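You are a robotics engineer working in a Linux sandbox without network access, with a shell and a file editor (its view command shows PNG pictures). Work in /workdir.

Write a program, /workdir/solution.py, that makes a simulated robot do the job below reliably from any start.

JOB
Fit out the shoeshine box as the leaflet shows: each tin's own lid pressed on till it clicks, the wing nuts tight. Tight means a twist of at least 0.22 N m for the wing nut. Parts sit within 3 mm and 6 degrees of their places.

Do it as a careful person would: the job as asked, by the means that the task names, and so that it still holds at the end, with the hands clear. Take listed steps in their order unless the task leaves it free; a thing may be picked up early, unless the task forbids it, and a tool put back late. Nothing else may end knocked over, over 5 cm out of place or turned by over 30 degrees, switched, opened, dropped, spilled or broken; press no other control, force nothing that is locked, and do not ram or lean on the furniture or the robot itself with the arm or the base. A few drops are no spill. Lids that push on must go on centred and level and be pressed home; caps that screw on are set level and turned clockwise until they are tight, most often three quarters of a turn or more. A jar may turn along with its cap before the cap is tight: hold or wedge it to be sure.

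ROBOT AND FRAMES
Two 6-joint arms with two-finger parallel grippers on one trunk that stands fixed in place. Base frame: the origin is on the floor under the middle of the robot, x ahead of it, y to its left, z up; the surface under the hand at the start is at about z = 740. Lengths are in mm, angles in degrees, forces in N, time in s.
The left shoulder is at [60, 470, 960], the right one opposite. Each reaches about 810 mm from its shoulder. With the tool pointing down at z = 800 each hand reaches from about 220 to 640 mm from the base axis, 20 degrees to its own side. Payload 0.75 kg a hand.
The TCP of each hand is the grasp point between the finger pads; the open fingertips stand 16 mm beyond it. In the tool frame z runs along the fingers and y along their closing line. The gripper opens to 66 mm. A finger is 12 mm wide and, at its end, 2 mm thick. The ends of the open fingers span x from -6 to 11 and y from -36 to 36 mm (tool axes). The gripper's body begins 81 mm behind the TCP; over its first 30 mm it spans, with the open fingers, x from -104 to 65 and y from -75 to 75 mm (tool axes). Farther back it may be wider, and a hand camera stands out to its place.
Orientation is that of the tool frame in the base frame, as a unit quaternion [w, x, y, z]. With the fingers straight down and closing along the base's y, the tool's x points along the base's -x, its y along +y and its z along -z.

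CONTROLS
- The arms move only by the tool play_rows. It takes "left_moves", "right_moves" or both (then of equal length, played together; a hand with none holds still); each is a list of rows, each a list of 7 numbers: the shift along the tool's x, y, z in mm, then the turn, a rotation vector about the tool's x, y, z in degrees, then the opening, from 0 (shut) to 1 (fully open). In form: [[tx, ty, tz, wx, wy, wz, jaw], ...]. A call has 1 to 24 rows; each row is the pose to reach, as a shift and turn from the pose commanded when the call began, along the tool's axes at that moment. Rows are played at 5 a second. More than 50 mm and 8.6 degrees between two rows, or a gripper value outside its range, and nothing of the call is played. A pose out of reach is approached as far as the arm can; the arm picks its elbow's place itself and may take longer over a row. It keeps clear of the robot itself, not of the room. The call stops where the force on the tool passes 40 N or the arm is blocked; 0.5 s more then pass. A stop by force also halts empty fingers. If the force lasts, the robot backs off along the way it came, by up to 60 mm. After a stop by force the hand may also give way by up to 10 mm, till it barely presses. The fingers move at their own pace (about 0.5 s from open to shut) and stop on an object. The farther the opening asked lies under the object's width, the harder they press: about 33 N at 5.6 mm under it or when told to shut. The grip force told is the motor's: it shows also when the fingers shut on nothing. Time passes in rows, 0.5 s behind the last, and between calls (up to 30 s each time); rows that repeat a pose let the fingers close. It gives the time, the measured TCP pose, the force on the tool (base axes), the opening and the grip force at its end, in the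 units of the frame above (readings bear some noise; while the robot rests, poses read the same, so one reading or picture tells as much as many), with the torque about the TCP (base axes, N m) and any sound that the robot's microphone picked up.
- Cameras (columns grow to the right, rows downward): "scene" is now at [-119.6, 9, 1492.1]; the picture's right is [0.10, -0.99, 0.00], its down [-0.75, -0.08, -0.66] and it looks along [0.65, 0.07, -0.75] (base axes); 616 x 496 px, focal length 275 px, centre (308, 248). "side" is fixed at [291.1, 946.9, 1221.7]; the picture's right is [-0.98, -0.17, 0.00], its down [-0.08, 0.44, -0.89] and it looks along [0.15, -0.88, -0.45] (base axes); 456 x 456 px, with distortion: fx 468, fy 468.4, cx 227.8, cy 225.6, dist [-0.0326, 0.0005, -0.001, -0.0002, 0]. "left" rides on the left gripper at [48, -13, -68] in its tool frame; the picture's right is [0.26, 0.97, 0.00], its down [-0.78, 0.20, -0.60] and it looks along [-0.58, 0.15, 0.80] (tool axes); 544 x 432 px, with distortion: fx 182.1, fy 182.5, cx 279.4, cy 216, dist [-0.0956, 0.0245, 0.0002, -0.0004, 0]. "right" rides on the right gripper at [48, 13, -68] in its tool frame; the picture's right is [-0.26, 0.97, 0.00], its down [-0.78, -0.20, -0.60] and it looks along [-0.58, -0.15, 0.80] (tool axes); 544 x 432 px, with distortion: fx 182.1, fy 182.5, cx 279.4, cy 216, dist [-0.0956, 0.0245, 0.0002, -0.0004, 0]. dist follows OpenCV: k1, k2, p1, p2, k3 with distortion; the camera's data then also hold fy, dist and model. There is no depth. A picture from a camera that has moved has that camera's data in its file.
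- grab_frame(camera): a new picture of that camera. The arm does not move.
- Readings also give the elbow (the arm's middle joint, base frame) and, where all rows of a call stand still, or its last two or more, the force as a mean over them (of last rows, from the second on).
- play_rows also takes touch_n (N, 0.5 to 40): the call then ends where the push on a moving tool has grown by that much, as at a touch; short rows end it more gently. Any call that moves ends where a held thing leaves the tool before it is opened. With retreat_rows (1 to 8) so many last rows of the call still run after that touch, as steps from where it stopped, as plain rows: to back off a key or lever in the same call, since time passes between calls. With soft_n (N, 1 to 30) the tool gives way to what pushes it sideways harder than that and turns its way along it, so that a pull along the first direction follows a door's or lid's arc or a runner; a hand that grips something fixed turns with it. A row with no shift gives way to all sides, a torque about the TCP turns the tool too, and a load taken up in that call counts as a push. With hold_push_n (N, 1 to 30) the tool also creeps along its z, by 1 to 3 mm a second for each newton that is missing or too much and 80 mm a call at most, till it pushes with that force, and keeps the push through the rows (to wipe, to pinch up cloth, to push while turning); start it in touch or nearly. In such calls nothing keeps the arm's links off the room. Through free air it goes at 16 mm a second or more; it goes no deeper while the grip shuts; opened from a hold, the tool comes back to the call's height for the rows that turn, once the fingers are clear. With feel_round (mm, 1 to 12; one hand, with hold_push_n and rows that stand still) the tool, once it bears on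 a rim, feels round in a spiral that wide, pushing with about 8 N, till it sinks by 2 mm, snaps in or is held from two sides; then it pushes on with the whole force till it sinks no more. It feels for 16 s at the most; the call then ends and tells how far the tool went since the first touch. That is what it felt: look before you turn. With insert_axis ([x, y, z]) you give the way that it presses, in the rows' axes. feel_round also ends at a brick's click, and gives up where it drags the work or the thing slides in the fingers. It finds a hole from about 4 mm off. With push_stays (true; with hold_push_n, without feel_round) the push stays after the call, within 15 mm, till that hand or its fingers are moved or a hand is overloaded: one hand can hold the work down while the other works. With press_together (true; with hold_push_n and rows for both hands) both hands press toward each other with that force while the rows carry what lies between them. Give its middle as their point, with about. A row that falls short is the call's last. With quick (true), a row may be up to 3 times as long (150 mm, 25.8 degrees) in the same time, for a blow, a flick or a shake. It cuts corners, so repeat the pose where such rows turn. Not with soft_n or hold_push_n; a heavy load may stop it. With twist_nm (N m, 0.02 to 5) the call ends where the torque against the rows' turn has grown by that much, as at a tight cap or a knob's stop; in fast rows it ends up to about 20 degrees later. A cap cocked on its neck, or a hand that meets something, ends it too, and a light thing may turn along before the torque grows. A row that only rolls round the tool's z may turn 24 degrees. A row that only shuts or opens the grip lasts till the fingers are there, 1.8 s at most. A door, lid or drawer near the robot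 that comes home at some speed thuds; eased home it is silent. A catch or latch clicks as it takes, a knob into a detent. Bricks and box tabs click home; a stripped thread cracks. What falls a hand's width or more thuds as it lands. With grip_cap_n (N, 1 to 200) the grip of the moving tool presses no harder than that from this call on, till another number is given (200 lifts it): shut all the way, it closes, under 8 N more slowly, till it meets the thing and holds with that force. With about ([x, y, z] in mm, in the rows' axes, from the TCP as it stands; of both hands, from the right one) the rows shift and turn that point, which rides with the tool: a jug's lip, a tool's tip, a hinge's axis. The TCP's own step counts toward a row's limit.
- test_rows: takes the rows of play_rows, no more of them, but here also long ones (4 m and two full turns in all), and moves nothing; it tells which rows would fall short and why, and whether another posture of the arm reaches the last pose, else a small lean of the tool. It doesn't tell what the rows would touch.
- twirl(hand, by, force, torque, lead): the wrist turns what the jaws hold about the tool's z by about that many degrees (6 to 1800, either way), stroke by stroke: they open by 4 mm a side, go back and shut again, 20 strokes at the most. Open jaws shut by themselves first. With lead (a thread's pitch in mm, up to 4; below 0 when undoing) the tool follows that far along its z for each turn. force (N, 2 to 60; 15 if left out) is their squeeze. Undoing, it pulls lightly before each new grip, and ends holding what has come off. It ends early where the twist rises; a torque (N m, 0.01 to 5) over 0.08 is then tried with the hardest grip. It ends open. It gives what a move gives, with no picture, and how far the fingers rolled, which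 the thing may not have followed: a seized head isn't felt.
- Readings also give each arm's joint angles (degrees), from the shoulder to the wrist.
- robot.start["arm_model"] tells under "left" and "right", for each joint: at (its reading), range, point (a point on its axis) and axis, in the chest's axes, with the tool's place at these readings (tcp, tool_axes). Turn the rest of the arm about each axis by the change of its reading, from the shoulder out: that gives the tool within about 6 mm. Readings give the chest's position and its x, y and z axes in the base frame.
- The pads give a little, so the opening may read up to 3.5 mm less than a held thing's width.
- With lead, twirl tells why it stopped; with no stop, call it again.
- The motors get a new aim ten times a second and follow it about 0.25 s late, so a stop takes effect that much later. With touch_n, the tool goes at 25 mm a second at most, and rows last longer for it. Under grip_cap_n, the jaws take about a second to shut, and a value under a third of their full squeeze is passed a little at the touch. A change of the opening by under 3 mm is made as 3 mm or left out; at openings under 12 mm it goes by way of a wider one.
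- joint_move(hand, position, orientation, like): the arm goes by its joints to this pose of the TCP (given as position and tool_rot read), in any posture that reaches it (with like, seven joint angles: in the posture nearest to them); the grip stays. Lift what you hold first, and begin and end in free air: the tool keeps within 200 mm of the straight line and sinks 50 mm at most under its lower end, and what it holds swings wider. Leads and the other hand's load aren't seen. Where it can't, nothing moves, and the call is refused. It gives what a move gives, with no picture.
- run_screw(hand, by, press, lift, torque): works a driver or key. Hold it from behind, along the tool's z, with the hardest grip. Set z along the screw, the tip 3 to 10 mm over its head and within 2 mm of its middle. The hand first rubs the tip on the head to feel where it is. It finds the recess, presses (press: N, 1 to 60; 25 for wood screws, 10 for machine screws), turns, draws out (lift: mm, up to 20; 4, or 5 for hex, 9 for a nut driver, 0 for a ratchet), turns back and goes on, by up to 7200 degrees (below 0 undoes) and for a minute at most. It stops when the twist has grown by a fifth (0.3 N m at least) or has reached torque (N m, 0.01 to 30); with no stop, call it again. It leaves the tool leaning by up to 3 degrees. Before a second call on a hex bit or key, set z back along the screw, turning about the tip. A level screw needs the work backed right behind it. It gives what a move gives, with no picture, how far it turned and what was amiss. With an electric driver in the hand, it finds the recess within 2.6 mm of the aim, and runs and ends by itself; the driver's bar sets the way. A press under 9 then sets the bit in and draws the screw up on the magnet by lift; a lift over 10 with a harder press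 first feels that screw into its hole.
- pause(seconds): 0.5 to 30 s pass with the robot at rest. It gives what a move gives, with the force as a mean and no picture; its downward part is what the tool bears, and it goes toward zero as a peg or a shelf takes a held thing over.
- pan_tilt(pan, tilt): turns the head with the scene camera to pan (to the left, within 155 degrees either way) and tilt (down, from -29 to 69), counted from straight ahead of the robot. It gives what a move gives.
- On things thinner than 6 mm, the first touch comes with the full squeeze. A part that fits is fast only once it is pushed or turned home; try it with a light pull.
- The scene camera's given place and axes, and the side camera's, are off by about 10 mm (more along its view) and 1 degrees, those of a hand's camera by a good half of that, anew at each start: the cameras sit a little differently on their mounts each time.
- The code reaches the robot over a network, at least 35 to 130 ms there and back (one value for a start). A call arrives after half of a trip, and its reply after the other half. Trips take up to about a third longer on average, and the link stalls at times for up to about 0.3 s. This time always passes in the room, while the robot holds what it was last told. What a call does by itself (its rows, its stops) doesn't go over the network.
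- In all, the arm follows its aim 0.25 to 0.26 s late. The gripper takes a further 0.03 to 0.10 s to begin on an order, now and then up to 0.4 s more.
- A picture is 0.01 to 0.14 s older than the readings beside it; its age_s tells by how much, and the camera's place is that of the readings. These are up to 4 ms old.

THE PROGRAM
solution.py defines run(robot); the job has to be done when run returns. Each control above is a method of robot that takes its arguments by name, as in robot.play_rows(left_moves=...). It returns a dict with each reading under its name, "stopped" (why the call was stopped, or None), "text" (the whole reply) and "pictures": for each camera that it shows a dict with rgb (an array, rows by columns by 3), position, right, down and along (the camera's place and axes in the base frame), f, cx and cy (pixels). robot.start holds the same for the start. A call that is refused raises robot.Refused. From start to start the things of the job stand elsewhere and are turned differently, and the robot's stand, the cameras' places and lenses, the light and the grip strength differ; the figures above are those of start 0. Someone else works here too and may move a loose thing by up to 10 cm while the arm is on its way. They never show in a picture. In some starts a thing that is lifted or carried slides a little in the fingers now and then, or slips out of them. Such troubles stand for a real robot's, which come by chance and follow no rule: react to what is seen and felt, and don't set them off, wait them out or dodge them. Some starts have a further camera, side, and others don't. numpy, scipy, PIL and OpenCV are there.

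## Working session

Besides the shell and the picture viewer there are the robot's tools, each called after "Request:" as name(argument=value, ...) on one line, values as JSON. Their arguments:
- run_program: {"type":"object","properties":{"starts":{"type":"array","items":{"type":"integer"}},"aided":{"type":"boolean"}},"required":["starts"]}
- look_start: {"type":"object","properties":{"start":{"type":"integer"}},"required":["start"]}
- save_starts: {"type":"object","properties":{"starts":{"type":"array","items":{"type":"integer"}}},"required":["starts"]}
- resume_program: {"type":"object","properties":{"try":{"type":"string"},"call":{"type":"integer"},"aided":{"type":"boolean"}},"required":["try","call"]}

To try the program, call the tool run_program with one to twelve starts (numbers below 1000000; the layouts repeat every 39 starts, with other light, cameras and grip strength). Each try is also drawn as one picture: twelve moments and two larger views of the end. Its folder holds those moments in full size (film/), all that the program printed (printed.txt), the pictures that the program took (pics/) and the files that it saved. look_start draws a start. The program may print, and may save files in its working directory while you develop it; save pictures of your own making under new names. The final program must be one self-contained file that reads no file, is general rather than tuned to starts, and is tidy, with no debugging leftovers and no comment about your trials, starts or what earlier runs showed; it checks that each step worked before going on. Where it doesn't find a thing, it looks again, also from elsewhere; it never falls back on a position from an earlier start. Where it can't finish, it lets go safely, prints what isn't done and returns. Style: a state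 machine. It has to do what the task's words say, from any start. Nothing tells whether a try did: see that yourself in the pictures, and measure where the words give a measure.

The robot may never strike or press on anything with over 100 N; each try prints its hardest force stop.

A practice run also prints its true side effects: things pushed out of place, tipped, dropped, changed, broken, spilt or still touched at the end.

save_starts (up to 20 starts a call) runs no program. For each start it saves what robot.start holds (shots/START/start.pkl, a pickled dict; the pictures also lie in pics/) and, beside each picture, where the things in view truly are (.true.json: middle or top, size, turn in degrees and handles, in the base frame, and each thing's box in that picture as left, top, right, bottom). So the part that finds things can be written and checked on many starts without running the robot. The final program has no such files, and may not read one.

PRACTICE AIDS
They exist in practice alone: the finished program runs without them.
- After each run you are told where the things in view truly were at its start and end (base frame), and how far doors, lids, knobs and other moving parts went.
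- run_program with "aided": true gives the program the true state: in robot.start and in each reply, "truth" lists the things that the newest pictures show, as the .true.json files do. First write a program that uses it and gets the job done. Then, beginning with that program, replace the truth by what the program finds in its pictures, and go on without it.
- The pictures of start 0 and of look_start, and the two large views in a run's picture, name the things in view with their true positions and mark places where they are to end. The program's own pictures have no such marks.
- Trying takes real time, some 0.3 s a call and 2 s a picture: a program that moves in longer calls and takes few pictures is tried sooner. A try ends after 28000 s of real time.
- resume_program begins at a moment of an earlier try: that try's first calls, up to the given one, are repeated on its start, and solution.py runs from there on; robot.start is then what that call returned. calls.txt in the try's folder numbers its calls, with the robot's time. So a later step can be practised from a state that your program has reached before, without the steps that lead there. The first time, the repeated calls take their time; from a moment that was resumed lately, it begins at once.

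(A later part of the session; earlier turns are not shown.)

```bash
cd /workdir && cat src/e_cell.py
```

```text
# ---------------------------------------------------------------- the arms, the things and looking at them

FULL_OPENING = 66.0
PINCH = vec(2.4, 0, 14)
FLAT = 0.02
EDGE_ON, LEANING = (2, 0, 4, 0, 3, 0), (10, 1.5, FLAT, 7, FLAT, 1.5)
USUAL_SCORE = {"table": 0.84, "box": 0.8, "bar": 0.9, "rest": 0.85, "pad": 0.8, "long": 0.82, "short": 0.82,
               "rack": 0.64, "tin": 0.68, "lid": 0.76, "bottle": 0.82, "dauber": 0.78, "nut": 0.7}


class Thing:
    """A thing's pose: on the table, in a hand or in the box, whichever is its parent."""

    def __init__(self, cell, name, kind, colour=None):
        self.filter, self.name, self.kind, self.colour = cell.filter, name, kind, colour
        self.shape, self.parent, self.local, self.last, self.seated = SHAPES[kind], None, None, None, False
        self.part = self.filter.enrol(self, np.zeros(6))

    def correct(self, change):
        if self.local is not None:
            self.local = self.local @ step(change)

    def put(self, parent, local, *deviations):
        self.parent, self.local = parent, local
        self.filter.fade(self.part, 0.0)
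        self.loosen(*deviations)

    def loosen(self, *deviations):
        self.filter.cov[self.part, self.part] += self.spread(*deviations)

    def spread(self, *deviations):
        """The covariance of a motion about the pinch that holds it, along the table if it has fallen, else in its own axes."""
        axes = np.eye(4)
        if isinstance(self.parent, Arm):
            axes = inv(self.local) @ pose(PINCH)
        elif self.fallen:
            axes = pose(self.shape.middle, self.T[:3, :3].T)
        return adjoint(axes) @ variances(*deviations) @ adjoint(axes).T

    def hand_to(self, parent, *deviations):
        """Let the thing, as it lies, go along with another parent from now on."""
        self.put(parent, inv(parent.T) @ self.T if parent else self.T, *deviations)

    def lose(self):
        """Give up its pose, and keep in mind where it was last."""
        self.last, self.parent, self.local, self.seated = self.T, None, None, False

    @contextlib.contextmanager
    def imagined(self, parent, local):
        """Let the thing be elsewhere for the sake of a plan."""
        real = self.parent, self.local
        self.parent, self.local = parent, local
        try:
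            yield
        finally:
            self.parent, self.local = real

    @property
    def known(self):
        return self.local is not None and (self.parent is None or self.parent.known)

    @property
    def lost(self):
        return self.local is None and self.last is not None

    @property
    def fallen(self):
        return not self.parent and tilt_of(self.local) > 40

    @property
    def doubts(self):
        """How far it may have moved since it was last seen: as a rule, and after a knock or a slip."""
        if isinstance(self.parent, Arm):
            return [(0.5, 0.2, 0.5, 0.3, 1.0, 0.3), (3, 0.5, 4, 1, 7, 1)]
        if self.parent:
            return [(0.2, 0.2, 0.2, 0.1, 0.1, 0.1)]
        if self.kind == "pad":
            return [(0.3, 0.3, 0.5, 1, 0.5, 0.3), (5, 5, 3, 8, 3, 4)]
        if self.kind in DIVIDERS and not self.fallen:
            return [(0.3, 0.3, 0, 0.3, 0, 0.1), (6, 6, 0, 0, 0, 3)]
        yaw = 0 if self.kind in ROUND_KINDS and not self.fallen else min(15, 400 / self.shape.radius)
        return [(0.3, 0.3, 0, 0, 0, min(yaw, 0.1)), (6, 6, 0, 0, 0, yaw)] + [(22, 22, 0, 0, 0, 6)] * (self.kind == "box")

    @property
    def T(self):
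        return self.parent.T @ self.local if self.parent else self.local

    @property
    def middle(self):
        return at(self.T, self.shape.middle)

    def summit(self, offset=(0, 0, 0)):
        """The point of its top that lies over its middle, or beside that by offset."""
        eye, back = self.middle + offset + 200 * EZ, inv(self.T)
        return eye - EZ * min(200.0, self.shape.depths(at(back, eye), -back[None, :3, 2], 0.0)[0])

    def frame(self):
        return (self.parent.frame() if self.parent else self.filter.origin()).then(self.local, self.part)


class Mount:
    """Where a camera truly sits in the frame that carries it."""

    def __init__(self, cell, local, *deviations):
        self.filter, self.nominal, self.deviations = cell.filter, local, deviations
        self.local, self.part = local, cell.filter.enrol(self, *deviations)

    def correct(self, change):
        self.local = self.local @ step(change)

    def forget(self):
        self.local = self.nominal
        self.filter.fade(self.part, 0.0)
        self.filter.loosen(self.part, *self.deviations)


class Arm:
    """One arm: the errors of its readings, the slack of its joints, and its moves."""

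    OFFSETS = vec(0.8, 0.6, 0.7, 2.2, 1.9, 2.8)
    DRIFT = vec(0.05, 0.08, 0.08, 0.15, 0.15, 0.15)
    JITTER = vec(0.08, 0.09, 0.12, 0.2, 0.15, 0.2)
    STIFFNESS = vec(80, 270, 227, 40, 110, 9)
    known = True

    def __init__(self, cell, hand):
        self.cell, self.hand, self.filter = cell, hand, cell.filter
        start = cell.robot.start
        self.take_readings(start)
        self.opening, self.grasp = FULL_OPENING, None
        self.slack, self.doubt = self.dead_band(self.q)[0], np.ones(6)
        self.offsets, self.drift = np.zeros(6), np.zeros(6)
        self.part = self.filter.enrol(self, self.OFFSETS, self.DRIFT)
        self.base = Mount(cell, pose(SHOULDER[hand]), (6, 3, 2, 0.3, 0.3, 0.01))
        self.camera_read, self.pictures = inv(self.read) @ View(start["pictures"][hand]).read, 1
        self.camera = Mount(cell, self.camera_read, (3.5, 3.5, 5.5, 0.4, 0.4, 0.4))

    def forget(self):
        self.offsets, self.drift = np.zeros(6), np.zeros(6)
        self.filter.fade(self.part, 0.0)
        self.filter.loosen(self.part, self.OFFSETS, self.DRIFT)
        self.base.forget()
        self.camera.forget()

    def take_readings(self, reply):
        w, x, y, z = reply[self.hand + "_tool_rot"]
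        self.locate(pose(reply[self.hand + "_position"], Rotation.from_quat([x, y, z, w]).as_matrix()))
        self.width = reply[self.hand + "_gripper_width"]
        self.force = vec(*reply[self.hand + "_wrist_force"])
        self.twist = float(self.read[:3, 2] @ reply[self.hand + "_wrist_torque"])

    def take_camera_place(self, place):
        """A picture tells the camera's place, and with it the tool's, once more."""
        self.pictures += 1
        self.camera_read = blend(self.camera_read, inv(self.read) @ place, 1 / self.pictures)
        before = self.q
        self.locate(blend(self.read, place @ inv(self.camera_read), 0.5))
        self.slack += before - self.q

    def locate(self, read):
        self.read, self.q = read, joints_for(self.hand, read)

    def correct(self, change):
        self.offsets, self.drift = self.offsets + change[:6], self.drift + change[6:]

    def tool_at(self, q):
        """The tool's true pose when the joints read q."""
        return self.base.local @ pose(-SHOULDER[self.hand]) @ forward(self.hand, q + self.offsets + self.drift)

    @property
    def T(self):
        return self.tool_at(self.q)

    @property
    def held(self):
        return next((thing for thing in self.cell.things if thing.known and thing.parent is self), None)

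    def frame(self, q=None):
        q = (self.q if q is None else q) + self.offsets + self.drift
        tool, slopes = forward(self.hand, q), jacobian(self.hand, q)
        frame = self.filter.origin().then(self.base.local, self.base.part).then(pose(-SHOULDER[self.hand]) @ tool)
        frame.slope[:, self.part] += np.tile(np.vstack([tool[:3, :3].T @ slopes[:3], tool[:3, :3].T @ slopes[3:]]), 2)
        return frame

    def camera_frame(self, q):
        return self.frame(q).then(self.camera.local, self.camera.part)

    def joints(self, T):
        """The readings at which the tool truly has the pose T; None where the arm can't get there."""
        q = joints_for(self.hand, pose(SHOULDER[self.hand]) @ inv(self.base.local) @ T)
        if q is None:
            return None
        q = q - self.offsets - self.drift
        return q if (q > JOINT_LOW).all() and (q < JOINT_HIGH).all() else None

    def bodies(self, q=None, opening=None):
        """The shapes of fingers, hand, forearm and upper arm with their poses."""
        q = self.q if q is None else q
        tool, points = self.tool_at(q), arm_chain(self.hand, q + self.offsets)[1]
        opening = self.width if opening is None else opening
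        return [(fingers_shape(round(max(opening, 0))), tool), (HAND_SHAPE, tool),
                (FOREARM_SHAPE, pointing(points[2], points[3])), (UPPER_ARM_SHAPE, pointing(points[1], points[2]))]

    def dead_band(self, q):
        """How far each joint's aim lies beyond it at rest: the middle of that range and half its width."""
        tool = forward(self.hand, q)
        reach = norm((at(tool, (0, 0, -100)) - SHOULDER[self.hand])[:2]) / 100
        return vec(0, -0.2 * reach, -0.3, 0, -0.08, 0), vec(0.13, 0.16 * reach, 0.35, 0.12, 0.17, 0.12)

    def rows(self, path, opening):
        """Rows that take the joints along path: each joint is led by its slack, the way it has to go."""
        aim, (middle, half) = self.q + self.slack, self.dead_band(self.q)
        begin = inv(forward(self.hand, aim))
        here, slack, heading, rows = self.q.copy(), np.clip(self.slack, middle - half, middle + half), np.zeros(6), []
        for q, jaw in zip(path, np.broadcast_to(opening, len(path))):
            moving = np.abs(q - here) > 0.025
            middle, half = self.dead_band(q)
            heading[moving] = np.sign(q - here)[moving]
            slack[moving], here[moving] = (middle + heading * half)[moving], q[moving]
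            stride = unstep(inv(forward(self.hand, aim)) @ forward(self.hand, here + slack))
            aim = aim + (here + slack - aim) / max(1.0, norm(stride[:3]) / 48, norm(stride[3:]) / 8.2)
            rows.append(np.r_[unstep(begin @ forward(self.hand, aim)), jaw / FULL_OPENING].tolist())
        return rows, aim, heading

    def arrived(self, reply, aim=None, heading=None, free=False):
        """Take in the readings after a move. One through free air shows where the joints' aim really lies."""
        before = self.q
        self.take_readings(reply)
        went, (middle, half) = self.q - before, self.dead_band(self.q)
        if aim is None:
            self.slack, self.doubt = middle, np.ones(6)
        else:
            self.slack, self.doubt = aim - self.q, self.doubt + (0.02 * norm(went)) ** 2 + 0.0005
        if free:
            moved = (went * heading > 0.06) | (np.abs(went) > 1.5)
            likely = np.where(moved, middle + heading * half, np.clip(self.slack, middle - half, middle + half))
            gain = self.doubt / (self.doubt + self.JITTER ** 2)
            self.slack += gain * (likely - self.slack)
            self.doubt *= 1 - gain * moved
        keep = math.exp(-norm(went) / 40 - 0.01)
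        drift = slice(self.part.start + 6, self.part.stop)
        self.drift *= keep
        self.filter.fade(drift, keep)
        self.filter.loosen(drift, self.DRIFT * math.sqrt(1 - keep ** 2))

    def follow(self, path, opening=None, free=True, **options):
        return self.cell.play({self: (path, self.opening if opening is None else opening)}, free, **options)

    def line(self, T, pace=20.0, start=None):
        """Joint readings along the straight way to T, about pace mm apart; None where it leaves the reach."""
        start = self.T if start is None else start
        way, twist = T[:3, 3] - start[:3, 3], rotvec(start[:3, :3].T @ T[:3, :3])
        count = max(1, math.ceil(norm(way) / pace), math.ceil(norm(twist) / min(5.5, pace)))
        path = [self.joints(pose(start[:3, 3] + way * share, start[:3, :3] @ turn(twist * share)))
                for share in np.arange(1, count + 1) / count]
        return None if any(q is None for q in path) else path

    def go(self, T, pace=20.0, opening=None, free=True, **options):
        path = self.line(T, pace)
        if path is None:
            raise Trouble(f"the {self.hand} arm can't reach there")
        return self.follow(path, opening, free, **options)

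    def settle(self, T, within=0.4):
        """Move to T and correct what the soft joints leave over."""
        for _ in range(5):
            off = self.T[:3, 3] - T[:3, 3]
            if norm(off[:2]) < within and abs(off[2]) < 1 + within and norm(rotvec(inv(T) @ self.T)) < 0.7 * within:
                return
            self.go(T, 4)
            if self.T[2, 3] - T[2, 3] > 5 and self.force[2] > 15:
                raise Trouble(f"the {self.hand} hand bears on something")

    def roll(self, angle, pace, axis=EZ, **options):
        """Turn the tool about an axis of its own; clockwise, seen along the fingers, counts up."""
        shares = np.linspace(0, 1, 1 + math.ceil(abs(angle) / pace))[1:]
        rows = [[0, 0, 0, *(axis * angle * share).tolist(), self.opening / FULL_OPENING] for share in shares]
        aim = self.q + self.slack + vec(0, 0, 0, 0, 0, SIDE[self.hand] * angle)
        reply = self.cell.robot.play_rows(**{self.hand + "_moves": rows}, **options)
        self.arrived(reply, None if reply["stopped"] or "about" in options else aim)
        return reply

    def bearing(self, q, force):
        """The joints' aim at which the tool, held back at the readings q, presses with this force."""
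        return q + np.degrees(jacobian(self.hand, q)[:3].T @ force * 0.18 / math.pi / self.STIFFNESS)

    def grip(self, *openings):
        """Stand still, without pushing, while the fingers go to these openings in turn."""
        return self.follow([self.q] * len(openings), openings, False)


def pointing(start, end):
    z = unit(end - start)
    x = unit(np.cross(z, EY + 0.01 * EX))
    return pose(start, np.column_stack([x, np.cross(z, x), z]))


class Trouble(Exception):
    """A step did not go as planned."""


class Cell:
    """The robot and everything that is known about the things before it."""

    def __init__(self, robot):
        self.robot, self.filter = robot, Filter()
        self.arms = {hand: Arm(self, hand) for hand in SIDE}
        self.head = Mount(self, np.eye(4), (7, 7, 15, 0.9, 0.9, 0.9))
        self.things, self.sounds = [], []

    def add(self, name, kind, colour=None):
        self.things.append(Thing(self, name, kind, colour))
        return self.things[-1]

    def forget(self):
        """Give up all that was learnt about the cameras, the arms and the things."""
        self.head.forget()
        for arm in self.arms.values():
            arm.forget()
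        for thing in self.things:
            thing.local = None

    def first(self, kind):
        return next(thing for thing in self.things if thing.kind == kind)

    def other(self, arm):
        return next(other for other in self.arms.values() if other is not arm)

    def play(self, moves, free=True, **options):
        """Play equally long paths on one or both arms; moves maps an arm to its path and opening."""
        length = len(next(iter(moves.values()))[0])
        for first in range(0, length, 24):
            plans = {arm: arm.rows(path[first:first + 24], opening) for arm, (path, opening) in moves.items()}
            reply = self.robot.play_rows(**{arm.hand + "_moves": plan[0] for arm, plan in plans.items()}, **options)
            self.sounds += [reply["heard"]] if reply.get("heard") else []
            for arm, (_, aim, heading) in plans.items():
                arm.opening = float(np.ravel(moves[arm][1])[-1])
                if reply["stopped"] or "hold_push_n" in options:
                    arm.arrived(reply)
                else:
                    arm.arrived(reply, aim, heading, free)
            if reply["stopped"]:
                break
        if free and reply["stopped"] and not options:
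            raise Trouble(f"a move was cut short: {reply['stopped']}")
        return reply

    def picture(self, arm=None):
        """A new picture from a hand's camera or the head's, with a function that gives the camera's frame."""
        name = arm.hand if arm else "scene"
        view = View(self.robot.grab_frame(camera=name)["pictures"][name])
        view.arm = arm
        if arm:
            arm.take_camera_place(view.read)
            view.frame = functools.partial(arm.camera_frame, arm.q)
        else:
            view.frame = lambda: self.filter.origin().then(view.read).then(self.head.local, self.head.part)
        view.postures = {other: (other.q, other.width) for other in self.arms.values()}
        return view

    def screens(self, view, but=()):
        """All that may hide something in a view, in the camera's frame."""
        back, found = inv(view.frame().T), []
        for arm, posture in view.postures.items():
            bodies = [(shape, back @ T, 0.7 if arm is view.arm else 6.0) for shape, T in arm.bodies(*posture)]
            found += bodies[:1] if arm is view.arm else bodies
        found.append((TRUNK_SHAPE, back, 3.0))
        found += [(DECK_SHAPE, back @ t.T, 0.3) for t in self.things if t.kind == "box" and t.known and t not in but]
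        return found + [(t.shape, back @ t.T, 0.3) for t in self.things if t.known and t not in but]

    def measure(self, view, thing, take=True, doubts=(np.zeros(6),)):
        """Fit a thing in a view, allowing that it moved by one of the doubts, and take the fit in if it is good.

        Gives the fit, or None if too little of the thing shows.
        """
        frame, usual = thing.frame().seen_from(view.frame()), USUAL_SCORE.get(thing.kind, 0.75)
        best, screens = None, self.screens(view, [thing])
        for doubt in doubts:
            fit = fit_shape(view, thing.shape, frame.T, self.filter.spread(frame) + thing.spread(doubt), screens, usual)
            if fit and fit.amount >= 5 and (best is None or fit.score > best.score + 0.07):
                best, fit.doubt, fit.good = fit, doubt, fit.score > 0.78 * usual
            if best and best.score > 0.95 * usual:
                break
        if take and best and best.good:
            self.take_in(view, thing, best)
        return best

    def take_in(self, view, thing, fit):
        floor = variances([0.08 + norm(at(fit.T, thing.shape.middle)) / 1500] * 3, [0.06] * 3)
        if thing.kind in DIVIDERS and view.arm and thing.parent is view.arm:
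            floor += variances(EDGE_ON)
        thing.loosen(fit.doubt)
        self.filter.observe(lambda: thing.frame().seen_from(view.frame()), fit, floor)

    def measure_fingers(self, view):
        """Find the camera's place on its mount from the fingers in its picture."""
        def predict():
            return view.arm.frame().seen_from(view.frame())
        frame = predict()
        fit = fit_shape(view, finger_edges(view.arm.width), frame.T, self.filter.spread(frame), good=0.78)
        if fit and fit.score > 0.66:
            self.filter.observe(predict, fit, variances([0.35] * 3, [0.15] * 3))
        return fit

    def look(self, arm, *things):
        """Follow some things up in a new picture. Gives the view and those of the things that show well."""
        view = self.picture(arm)
        return view, [t for t in things if (fit := self.measure(view, t, doubts=t.doubts)) and fit.good]
```

```bash
cd /workdir && cat src/i_hands.py
```

```text
# ---------------------------------------------------------------- what the hands do

PARK = {hand: pose((250, -side * 520, 1080), DOWN) for hand, side in SIDE.items()}
ENTRY = {"long": 32, "short": 35, "tin": 7, "lid": 8, "bottle": 7, "dauber": 7, "bar": 28, "nut": 12, "pad": 12}
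FEEL_PUSH = {"tin": 4, "bottle": 4, "bar": 6, "nut": 3, "pad": 6}
PECKS = [(0, 0)] * 3 + [(r * math.cos(2.4 * k), r * math.sin(2.4 * k)) for k, r in enumerate(np.linspace(0.6, 1.6, 10))]
LID_TOP, PRESS_FORCES, NUDGE_FORCE = 10.4, (8, 16, 24, 30, 36), 5.0
SEATED, PERCHED = (0.8, 0.8, 0.3, 0.3, 0.3, 0.3), (10, 10, 8, 3, 3, 3)
ASKEW = {"long": (1, 0.5, 3, 0.3, 2, 0.2), "short": (1, 0.5, 3, 0.3, 4, 0.3), "bar": (1, 1, 4, 3, 2, 0.5), "pad": (3, 3, 3, 4, 4, 2)}
THIN_KINDS = DIVIDERS + ("nut",)
SURE_MERITS = (1.12, 1.02, 0.96, 0.92, 0.88, 0.85)
THREAD_START, TIGHT, STEADY_FORCE = 6.0, 0.4, 12.0


class Hands:
    """The moves of the job. Each checks that it worked and raises Trouble if it did not."""

    def __init__(self, cell, planner, finder, layout):
        self.cell, self.planner, self.finder, self.layout = cell, planner, finder, layout
        self.box, self.bar, self.helper = cell.first("box"), cell.first("bar"), None

    def park(self, but=None):
        self.helper = None
        for arm in sorted(self.cell.arms.values(), key=lambda arm: -arm.T[2, 3]):
            if arm is not but and norm(unstep(inv(PARK[arm.hand]) @ arm.read)) > 40:
                self.planner.travel(arm, arm.tool_at(joints_for(arm.hand, PARK[arm.hand])))

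    def retreat(self, arm, height=45):
        """Draw a hand up and away from whatever it touches."""
        ways = (lifted(arm.T, height), lifted(arm.T, height / 2), arm.T @ pose((0, 0, -height)))
        path = next(filter(None, (arm.line(T, 8) for T in ways)), None)
        if path:
            with contextlib.suppress(Trouble):
                arm.follow(path)

    @staticmethod
    def holds(arm):
        return max(arm.grasp.width - 4, 1.2) < arm.width < arm.grasp.width + 2.5

    def check_hold(self, arm):
        if not self.holds(arm):
            raise Trouble(f"the {arm.hand} hand has no proper hold")

    def clasp(self, plan, thing):
        """Shut the fingers on a thing; if they hold it, it goes along with them from now on."""
        arm = plan.arm
        arm.grasp, local = plan.grasp, inv(arm.T) @ thing.T @ plan.pick.twin
        closing = plan.grasp.width + (vec(8, 4, 0, -4) if thing.fallen else vec(0))
        arm.grip(*closing[closing > 12], SHUT)
        if self.holds(arm):
            thing.put(arm, local, 1, 1, 1.5, 2, 2, 1.5)
            thing.seated = False

    def near(self, thing):
        """The large things that help to place a hand near a thing."""
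        return [t for t in (self.box, self.bar) if t is not thing and t.known and not isinstance(t.parent, Arm)
                and norm((t.T - thing.T)[:3, 3]) < 330]

    def watch(self, arm, thing):
        """Look at a thing at the box, with the other hand too if it helps; the box has to show where it is expected."""
        things = [self.box] + [self.bar] * (self.bar.seated and thing is not self.bar) + [thing]
        if not any([self.box in self.cell.look(eye, *things)[1] for eye in (arm, self.helper) if eye]):
            if self.helper or not arm.held:
                raise Trouble("the box is not where it was")
            self.call_helper(arm, thing)
            self.watch(arm, thing)

    def call_helper(self, arm, thing):
        """Bring the idle hand to where it sees the held thing's foot from another side, and a divider by its face."""
        if not self.helper:
            foot = at(thing.T, (STUD_X * (thing is self.bar) * SIDE[arm.hand] * np.sign(thing.T[1, 0]), 0, 0))
            eyes = [at(arm.T, arm.camera.local[:3, 3])]
            if thing.kind in DIVIDERS:
                foot, eyes = thing.middle, [thing.middle + thing.T[:3, :3] @ ry(angle) @ EZ for angle in range(-90, 91, 20)]
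            helper, T = self.planner.vantage(foot, eyes)
            self.planner.travel(helper, T, FULL_OPENING)
            self.helper = helper

    @staticmethod
    def above(thing, hold, height):
        """The tool's pose over a grasp, with its fingertips so high above the thing."""
        tool = thing.T @ hold
        return lifted(tool, at(thing.T, thing.shape.points)[:, 2].max() - at(tool, PINCH)[2] + height)

    def approach(self, plan, thing):
        """Bring the open hand over a thing and look at it. Tells whether the plan's grasp still fits."""
        arm, hold, expected = plan.arm, plan.pick.twin @ plan.grasp.tool, thing.T
        self.planner.travel(arm, self.above(thing, hold, 28), plan.grasp.wide)
        view, shown = self.cell.look(arm, *self.near(thing), thing)
        if thing not in shown and not thing.parent and not self.finder.confirm(thing, view):
            raise Trouble(f"the {thing.name} is not where it was")
        self.finder.turn_over(thing, [view])
        q, obstacles = arm.joints(thing.T @ hold), self.planner.obstacles(arm, [thing])
        return (norm((thing.T - expected)[:3, 3]) < 20 and q is not None
                and self.planner.clearance(arm, q, plan.grasp.wide, obstacles, 1) > 0)

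    def pick(self, plan, thing):
        arm, hold = plan.arm, plan.pick.twin @ plan.grasp.tool
        arm.go(self.above(thing, hold, 9), 10)
        self.cell.look(arm, thing)
        arm.settle(self.above(thing, hold, 8), 2.0)
        if thing.fallen and thing.kind in THIN_KINDS:
            arm.go(raised(thing.T @ hold, 6), 5)
            arm.settle(raised(thing.T @ hold, 6), 0.8)
            arm.go(raised(thing.T @ hold, -2.5), 1.5, free=False)
        else:
            arm.go(thing.T @ hold, 7)
            arm.settle(thing.T @ hold, 1.5)
        lift = ENTRY[thing.kind] + 15 if thing.parent else 30
        self.clasp(plan, thing)
        self.check_hold(arm)
        arm.go(raised(arm.T, lift), 5)
        self.check_hold(arm)
        self.cell.look(arm, thing)

    def hand_over(self, plan, thing):
        """Let the other hand take the held thing over in the air."""
        giver, taker = thing.parent, plan.arm

        def tool(back):
            return thing.T @ plan.pick.twin @ plan.grasp.tool @ pose((0, 0, -back))

        self.park(but=giver)
        self.planner.travel(giver, plan.goal.T @ inv(thing.local))
        self.planner.travel(taker, tool(55), plan.grasp.wide)
        for back in (35, 20, 0):
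            self.check_hold(giver)
            if not (self.cell.look(giver, thing)[1] + self.cell.look(taker, thing)[1]):
                raise Trouble(f"the {thing.name} does not show in the hand")
            taker.go(tool(back), 5)
        taker.settle(tool(0), 1.2)
        self.clasp(plan, thing)
        idle = self.cell.other(thing.parent)
        idle.grip(min(FULL_OPENING, idle.grasp.width + 10))
        idle.go(idle.T @ pose((0, 0, -55)), 5)
        self.park(but=thing.parent)
        self.check_hold(taker)
        self.cell.look(taker, thing)

    def stance_for(self, plan, thing):
        """The stance at a plan's goal for the thing as it now lies in the hand."""
        grasp = plan.grasp._replace(tool=inv(thing.local))
        return self.planner.placing(plan.arm, thing, grasp, plan.goal, 40.0) or plan.place

    def let_go(self, plan, thing, parent):
        """Unload the arm, open the fingers as far as there is room, and draw them up."""
        arm, grasp = plan.arm, plan.grasp
        self.park(but=arm)
        obstacles = self.planner.obstacles(arm)
        openings = np.linspace(grasp.wide, grasp.loose, 5)
        arm.grip(SHUT)
        thing.hand_to(parent, 0.5, 0.5, 1, 1, 1, 0.5)
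        arm.grip(next((o for o in openings if self.planner.clearance(arm, arm.q, o, obstacles, 2) > 1.5), grasp.loose))
        self.retreat(arm, 45)

    def set_down(self, plan, thing):
        """Stand the held thing on the table or on the bar."""
        arm = plan.arm
        place = plan.goal.T @ self.stance_for(plan, thing).twin
        self.planner.travel(arm, raised(place, 30) @ inv(thing.local))
        self.check_hold(arm)
        self.cell.look(arm, *self.near(thing), thing)
        arm.go(raised(place, 6) @ inv(thing.local), 6)
        self.cell.look(arm, thing)
        arm.go(raised(place, -1.5) @ inv(thing.local), 2, free=False)
        self.check_hold(arm)
        self.let_go(plan, thing, None)
        thing.put(None, flat(*thing.T[:2, 3], place[2, 3], yaw_of(thing.T)), self.finder.doubt(thing))
        self.cell.look(arm, thing)

    def lay_down(self, arm):
        """Get rid of a held thing that can't be stood up: on a free spot if there is one, else where it is."""
        thing, tool = arm.held, self.planner.bedding(arm)
        if tool is not None:
            with contextlib.suppress(Trouble):
                self.planner.travel(arm, raised(tool, 30))
                self.cell.look(arm, *self.near(thing), thing)
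                arm.go(raised(tool, 6), 6)
                arm.go(raised(tool, -1), 2, free=False)
                arm.grip(SHUT)
        thing.lose()
        arm.grip(arm.grasp.wide)
        self.retreat(arm, 80)

    def hover(self, plan, thing, seat):
        """Bring the held thing just over its seat in the box, looking at both as it comes nearer."""
        arm, entry = plan.arm, ENTRY[thing.kind]

        def aim(height, swing=0):
            return self.box.T @ raised(seat, height) @ flat(0, 0, 0, swing) @ inv(thing.local)

        def room(swing):
            q = arm.joints(aim(entry + 24, swing))
            return -99 if q is None else self.planner.clearance(arm, q, arm.width, self.planner.obstacles(arm), 9, thing) - strain(q)

        swing = max((20, -20, 15, -15, 25, -25), key=room) if thing.kind == "long" else 0
        self.planner.travel(arm, aim(max(entry + 24, 45), swing))
        for height, swing in [(entry + 14, swing)] * bool(swing) + [(entry + 12, 0), (entry + 4, 0)]:
            self.check_hold(arm)
            self.watch(arm, thing)
            arm.go(aim(height, swing), 5)

    def height(self, thing, seat):
        return (inv(self.box.T @ seat) @ thing.T)[2, 3]

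    def sink(self, plan, thing, seat, floor):
        """Lower the held thing into its seat down to floor: straight if it goes, else feeling or pecking for it."""
        arm, entry = plan.arm, ENTRY[thing.kind]
        for count, peck in enumerate(PECKS[:4] if thing.kind in FEEL_PUSH else PECKS):
            def aim(height):
                return self.box.T @ shifted(seat, (*peck, height)) @ inv(thing.local)
            if count or thing.kind == "dauber":
                with contextlib.suppress(Trouble):
                    self.call_helper(arm, thing)
            self.watch(arm, thing)
            arm.settle(aim(max(entry + 2.5, floor)))
            if floor > entry - 3:
                return arm.go(aim(floor), 1.5, free=False)
            for stop in sorted({max(floor, entry - 4.5), floor}, reverse=True):
                arm.go(aim(stop), 1.5 if stop > entry - 8 else 3, free=False)
                if self.height(thing, seat) > stop + 2.5:
                    break
            if self.height(thing, seat) > floor + 2.5 and thing.kind in FEEL_PUSH:
                arm.follow([arm.q] * 2, hold_push_n=FEEL_PUSH[thing.kind], feel_round=3, insert_axis=(-arm.T[2, :3]).tolist())
            self.check_hold(arm)
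            self.watch(arm, thing)
            if self.height(thing, seat) < floor + 3:
                return None
            arm.go(raised(arm.T, entry + 4 - self.height(thing, seat)), 3)
        raise Trouble(f"the {thing.name} does not go in")

    def sway_down(self, arm, divider, start, depth, across, along):
        """Lower the held divider from the pose start, while it sways along its slots and each of its ends across."""
        path = []
        for k in range(round(4 * depth)):
            one, other = across * math.sin(k / 1.9), across * math.cos(k / 1.9)
            sway = flat(along * math.sin(k / 1.3), (one + other) / 2, -k / 4, math.degrees((one - other) / 2 / divider.shape.high[0]))
            path.append(arm.joints(start @ sway @ inv(divider.local)))
        if any(q is None for q in path):
            raise Trouble(f"the {arm.hand} arm can't reach there")
        arm.follow(path, free=False)
        self.check_hold(arm)
        self.watch(arm, divider)

    def slot_in(self, arm, divider, seat):
        """Get both ends of a divider into their slots, then a short one's notch over the long one, and push it home."""
        entry = ENTRY[divider.kind]
        with contextlib.suppress(Trouble):
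            self.call_helper(arm, divider)
        for sway in (1.2, 1.8, 2.2):
            self.watch(arm, divider)
            arm.settle(self.box.T @ raised(seat, entry + 3) @ inv(divider.local), 0.7)
            self.watch(arm, divider)
            self.sway_down(arm, divider, self.box.T @ raised(seat, entry + 1), entry - 23, sway, 0.7 * sway)
            ends = at(inv(self.box.T) @ divider.T, corners(vec(-1, 1) * divider.shape.high[0], [0], [0]))
            if ends[:, 2].max() < WALL_Z - 1.5:
                break
            arm.go(raised(arm.T, entry + 8 - self.height(divider, seat)), 3)
        else:
            raise Trouble(f"the {divider.name} does not go in")
        for sway in (0.8, 1.6):
            if divider.kind == "short" and self.height(divider, seat) > 15:
                arm.go(raised(arm.T, 21 - self.height(divider, seat)), 2, free=False)
                self.sway_down(arm, divider, divider.T, 11, 0, sway)
        arm.go(raised(arm.T, -1.5 - self.height(divider, seat)), 2, free=False)
        self.watch(arm, divider)
        if self.height(divider, seat) > 8:
            raise Trouble(f"the {divider.name} does not go home")

    def insert(self, plan, thing):
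        stance = self.stance_for(plan, thing)
        seat = plan.goal.local @ stance.twin
        self.hover(plan, thing, seat)
        if thing.kind in DIVIDERS:
            self.slot_in(plan.arm, thing, seat)
        else:
            self.sink(plan, thing, seat, stance.drop)
        self.let_go(plan, thing, self.box)
        thing.put(self.box, seat, *SEATED)

    def look_at(self, point, views):
        """One more view of a point, from another side than these."""
        arm, T = self.planner.vantage(point, [view.frame().T[:3, 3] for view in views])
        self.park(but=arm)
        self.planner.travel(arm, T, FULL_OPENING)
        return self.cell.look(arm, *[t for t in (self.box, self.bar) if t.known and (t is self.box or t.seated)])

    def trace(self, thing):
        """Find a thing that has slipped or been moved: look round its last place, from ever more sides till it is sure."""
        last, thing.last = thing.last[:3, 3], None
        self.park()
        views, point = [self.cell.picture()], np.r_[last[:2], TABLE_Z + 20]
        for sure in SURE_MERITS:
            views.append(self.look_at(point, views[1:])[0])
            merit, T, doubt = self.finder.locate(thing, views, last, len(views) > 2)
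            looked, point = point, at(T, thing.shape.middle) if merit > 0.7 else np.r_[last[:2] + RANDOM.normal(0, 50, 2), TABLE_Z + 20]
            if merit > sure and norm(point - looked) < (10 if doubt is PROPPED else 100):
                thing.put(None, T, *doubt)
                self.finder.follow_up(views[::-1], [thing])
                self.finder.turn_over(thing, views)
                return self.finder.look_round(thing, views)
        self.finder.ghosts.append(last)
        raise Trouble(f"the {thing.name} is not to be seen")

    def verify(self, thing, seat):
        """Measure how a thing has come to lie in the box; from more sides, unless it plainly is in its seat."""
        thing.put(self.box, seat, *SEATED)
        top = at(thing.T, EZ * thing.shape.high[2])
        arm = next((arm for arm in self.cell.arms.values() if norm(arm.T[:3, 3] - top) < 130), None)
        view, shown = self.cell.look(arm, self.box) if arm else self.look_at(top, [])
        if self.box not in shown:
            raise Trouble("the box is not where it was")
        views, doubt = [view], ASKEW.get(thing.kind, (4, 4, 2, 7, 7, 0))
        while True:
            seated = self.finder.rate(thing, self.box, seat, SEATED, views)[0]
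            askew, local = self.finder.rate(thing, self.box, raised(seat, 3), doubt, views)
            askew -= (0.11 if len(views) == 1 else 0.05) + 0.25 * ((inv(seat) @ local)[2, 3] < -0.7)
            if seated > max(askew, 0.85) or len(views) == 3:
                break
            views.append(self.look_at(top, views)[0])
        if max(seated, askew) < 0.62:
            thing.lose()
            raise Trouble(f"the {thing.name} is not in its place")
        thing.put(self.box, seat if seated > askew else local, *SEATED)
        self.finder.follow_up(views, [thing])

    def touch(self, thing, point, busy=None):
        """Set the shut fingertips of the free hand that gets there best on a point of a thing. Gives that arm."""
        stances = [(stance, arm) for arm in self.cell.arms.values()
                   if arm is not busy and (stance := self.planner.poke(arm, thing, point))]
        if not stances:
            raise Trouble(f"no fingertip gets at the {thing.name}")
        stance, arm = min(stances, key=lambda pair: pair[0].cost)
        ground = thing.parent or thing
        tool = inv(ground.T) @ stance.tool
        if not busy:
            self.park(but=arm)
        self.planner.travel(arm, raised(ground.T @ tool, 40), SHUT)
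        self.cell.look(arm, ground)
        arm.go(raised(ground.T @ tool, 6), 7)
        arm.settle(raised(ground.T @ tool, 4), 1.2)
        arm.go(ground.T @ tool, 2, free=False)
        return arm

    def press(self, lid):
        """Press a lid straight down, harder and harder, till it clicks."""
        arm, known = self.touch(lid, at(lid.T, EZ * LID_TOP)), len(self.cell.sounds)
        touch = arm.q
        for force in PRESS_FORCES:
            stopped = arm.follow([arm.bearing(touch, -EZ * share * force) for share in (0.85, 1, 1)], free=False)["stopped"]
            if stopped or self.cell.sounds[known:]:
                break
        if not stopped:
            arm.follow([arm.bearing(touch, -EZ * share * force) for share in (0.6, 0.2)], free=False)
        self.retreat(arm)

    def nudge(self, thing, way):
        """Draw a thing along way, with a fingertip pressed lightly on its top."""
        arm = self.touch(thing, thing.summit(unit(way) * 6 * (thing.kind in ("tin", "lid"))))
        path = [arm.q] * 2 + (arm.line(shifted(arm.T, way), max(1.5, norm(way) / 20)) or [])
        arm.follow([arm.bearing(q, -EZ * NUDGE_FORCE) for q in path], free=False)
        self.retreat(arm)

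    def start_nut(self, plan, nut):
        """Set the held nut on its stud with the wrist wound back, and turn it under a light push."""
        arm = plan.arm
        seats = [plan.goal.local @ twin for twin in TWINS["tin"]]
        rolls = [(abs(SIDE[arm.hand] * q[5] + 155), k) for k, seat in enumerate(seats)
                 if (q := arm.joints(self.box.T @ seat @ inv(nut.local))) is not None]
        if not rolls:
            raise Trouble("the stud is out of reach")
        seat = seats[min(rolls)[1]]
        self.hover(plan, nut, seat)
        self.sink(plan, nut, seat, THREAD_START)
        self.park(but=arm)
        while SIDE[arm.hand] * arm.q[5] < 100:
            before = arm.q[5]
            reply = arm.roll(65, 6.5, -nut.local[:3, 2], about=nut.local[:3, 3].tolist(), hold_push_n=3, twist_nm=0.3)
            if reply["stopped"] or abs(arm.q[5] - before) < 30:
                break
        self.check_hold(arm)
        height = self.height(nut, seat)
        self.let_go(plan, nut, self.box)
        nut.put(self.box, flat(*seat[:2, 3], seat[2, 3] + height, yaw_of(nut.local)), 0.3, 0.3, 1, 0.5, 0.5, 3)
        self.watch(arm, nut)

    def straddle(self, arm, nut):
        """The tool's pose with a finger on either side of a nut's hub, between its wings, the wrist wound back."""
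        axis = flat(*nut.T[:3, 3], yaw_of(nut.T))
        tools = [axis @ pose((0, 0, 22), rz(yaw) @ DOWN) @ pose((-1, 0, 0)) for yaw in (-20, 160)]
        rolls = [(abs(SIDE[arm.hand] * q[5] + 60), k) for k, T in enumerate(tools) if (q := arm.joints(T)) is not None]
        if not rolls:
            raise Trouble("the stud is out of reach")
        return tools[min(rolls)[1]]

    def screw(self, nut):
        """Run a started nut down by its wings, half a turn a stroke, and tighten it."""
        arm = min(self.cell.arms.values(), key=lambda arm: reach(arm, nut.T[:3, 3]))
        self.planner.travel(arm, raised(self.straddle(arm, nut), 24), 50)
        idle = []
        for _ in range(16):
            self.watch(arm, nut)
            tool = self.straddle(arm, nut)
            turn_back = SIDE[arm.hand] * (arm.joints(tool)[5] - arm.q[5])
            if abs(turn_back) > 20:
                arm.roll(turn_back, 20)
            arm.settle(tool, 0.8)
            arm.grip(20)
            begin = arm.q[5]
            reply = arm.roll(min(215, 160 - SIDE[arm.hand] * begin), 10, twist_nm=0.15)
            tight = bool(reply["stopped"]) and self.tighten(arm, float(np.median(idle or [0.12])))
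            idle += [] if reply["stopped"] else [arm.twist]
            turned = SIDE[arm.hand] * (arm.q[5] - begin)
            nut.local = nut.local @ flat(0, 0, -turned / 430, min(0, 35 - turned))
            nut.loosen(0, 0, 0.3, 0, 0, 8)
            arm.roll(-8, 8)
            arm.grip(50)
            if self.helper:
                self.retreat(self.helper)
                self.park(but=arm)
            if tight:
                self.retreat(arm, 35)
                self.watch(arm, nut)
                return
            arm.roll(8 - turned, 20)
        raise Trouble("the nut does not tighten")

    def tighten(self, arm, idle):
        """Turn on in small steps till the twist is well above that of the wrist alone."""
        twists = [abs(arm.twist) - abs(idle)]
        while len(twists) < 50 and SIDE[arm.hand] * arm.q[5] < 165:
            if np.mean(twists[-2:]) >= TIGHT:
                return True
            if not self.helper and sum(twist > 0.12 for twist in twists) > 15:
                self.steady(arm)
            arm.roll(1.0 if twists[-1] > 0.12 else 2.5, 5)
            twists.append(abs(arm.twist) - abs(idle))
        return False

    def steady(self, arm):
        """Keep the box from turning along with a nut: the other hand bears on the far end of the bar."""
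        helper = self.touch(self.bar, self.bar.summit(self.bar.T[:3, 0] * 105 * SIDE[arm.hand] * np.sign(self.bar.T[1, 0])), arm)
        helper.follow([helper.bearing(helper.q, -EZ * STEADY_FORCE)] * 2, free=False)
        self.helper = helper

    def pinch_stud(self, arm, x, lean):
        def tool(height):
            return raised(self.layout.stud_tool(arm, self.box.T, x, lean), height)
        self.planner.travel(arm, tool(40), 30)
        self.cell.measure(self.cell.picture(arm), self.box, doubts=self.box.doubts + [PERCHED])
        arm.go(tool(22), 8)
        self.cell.look(arm, self.box)
        arm.go(tool(0), 6)
        arm.settle(tool(0), 1.0)
        arm.grasp = STUD_GRASP
        arm.grip(SHUT)
        self.check_hold(arm)

    def haul(self, haul):
        """Take the box by its two studs and set it down at its new place."""
        (near, near_x), (far, far_x) = haul.near, haul.far
        leans = self.layout.stud_leans(near, near_x, haul.pull + self.layout.carry(haul.pull[-1], haul.goal))
        self.pinch_stud(near, near_x, leans[0])
        if len(haul.pull) > 1:
            near.follow(self.layout.stud_path(near, near_x, haul.pull, leans), free=False)
            self.box.put(None, haul.pull[-1], 4, 6, 3, 1, 1.5, 2)
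            self.check_hold(near)
            self.cell.look(None, self.box)
            self.cell.look(near, self.box)
        self.pinch_stud(far, far_x, self.layout.stud_leans(far, far_x, [self.box.T] + self.layout.carry(self.box.T, haul.goal))[0])
        for _ in range(5):
            self.carry((near, far) if near_x > 0 else (far, near), haul.goal)
            if norm((self.box.T - haul.goal)[:3, 3] * vec(0.5, 0.5, 1)) < 8 and abs(wrap(yaw_of(self.box.T) - yaw_of(haul.goal))) < 5:
                break
        self.box.put(None, flat(*self.box.T[:2, 3], TABLE_Z, yaw_of(self.box.T)), 4, 4, FLAT, FLAT, FLAT, 1.5)
        self.cell.play({arm: ([arm.q], 30) for arm in (near, far)}, False)
        for arm in (near, far):
            self.retreat(arm, 40)
            self.cell.look(arm, self.box)

    def carry(self, arms, goal):
        """Take the box toward goal, from where the hands hold it by its studs (that at its +x end first)."""
        def follow_hands():
            ends = np.array([at(arm.T, STUD_HOLD) for arm in arms])
            x, y, z = ends[0] - ends[1]
            R = rz(math.degrees(math.atan2(y, x))) @ ry(-math.degrees(math.atan2(z, math.hypot(x, y))))
            self.box.put(None, pose(ends.mean(0), R) @ pose(-HOLD_Z * EZ), *PERCHED)
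            return math.hypot(x, y, z) / 2

        half = follow_hands()
        poses, moves = [self.box.T] + self.layout.carry(self.box.T, goal), {}
        for arm, x in zip(arms, (half, -half)):
            self.check_hold(arm)
            leans = self.layout.stud_leans(arm, x, poses, [180 - tilt_of(inv(self.box.T) @ arm.T)])
            moves[arm] = self.layout.stud_path(arm, x, poses, leans), SHUT
        self.cell.play(moves, False)
        follow_hands()
```

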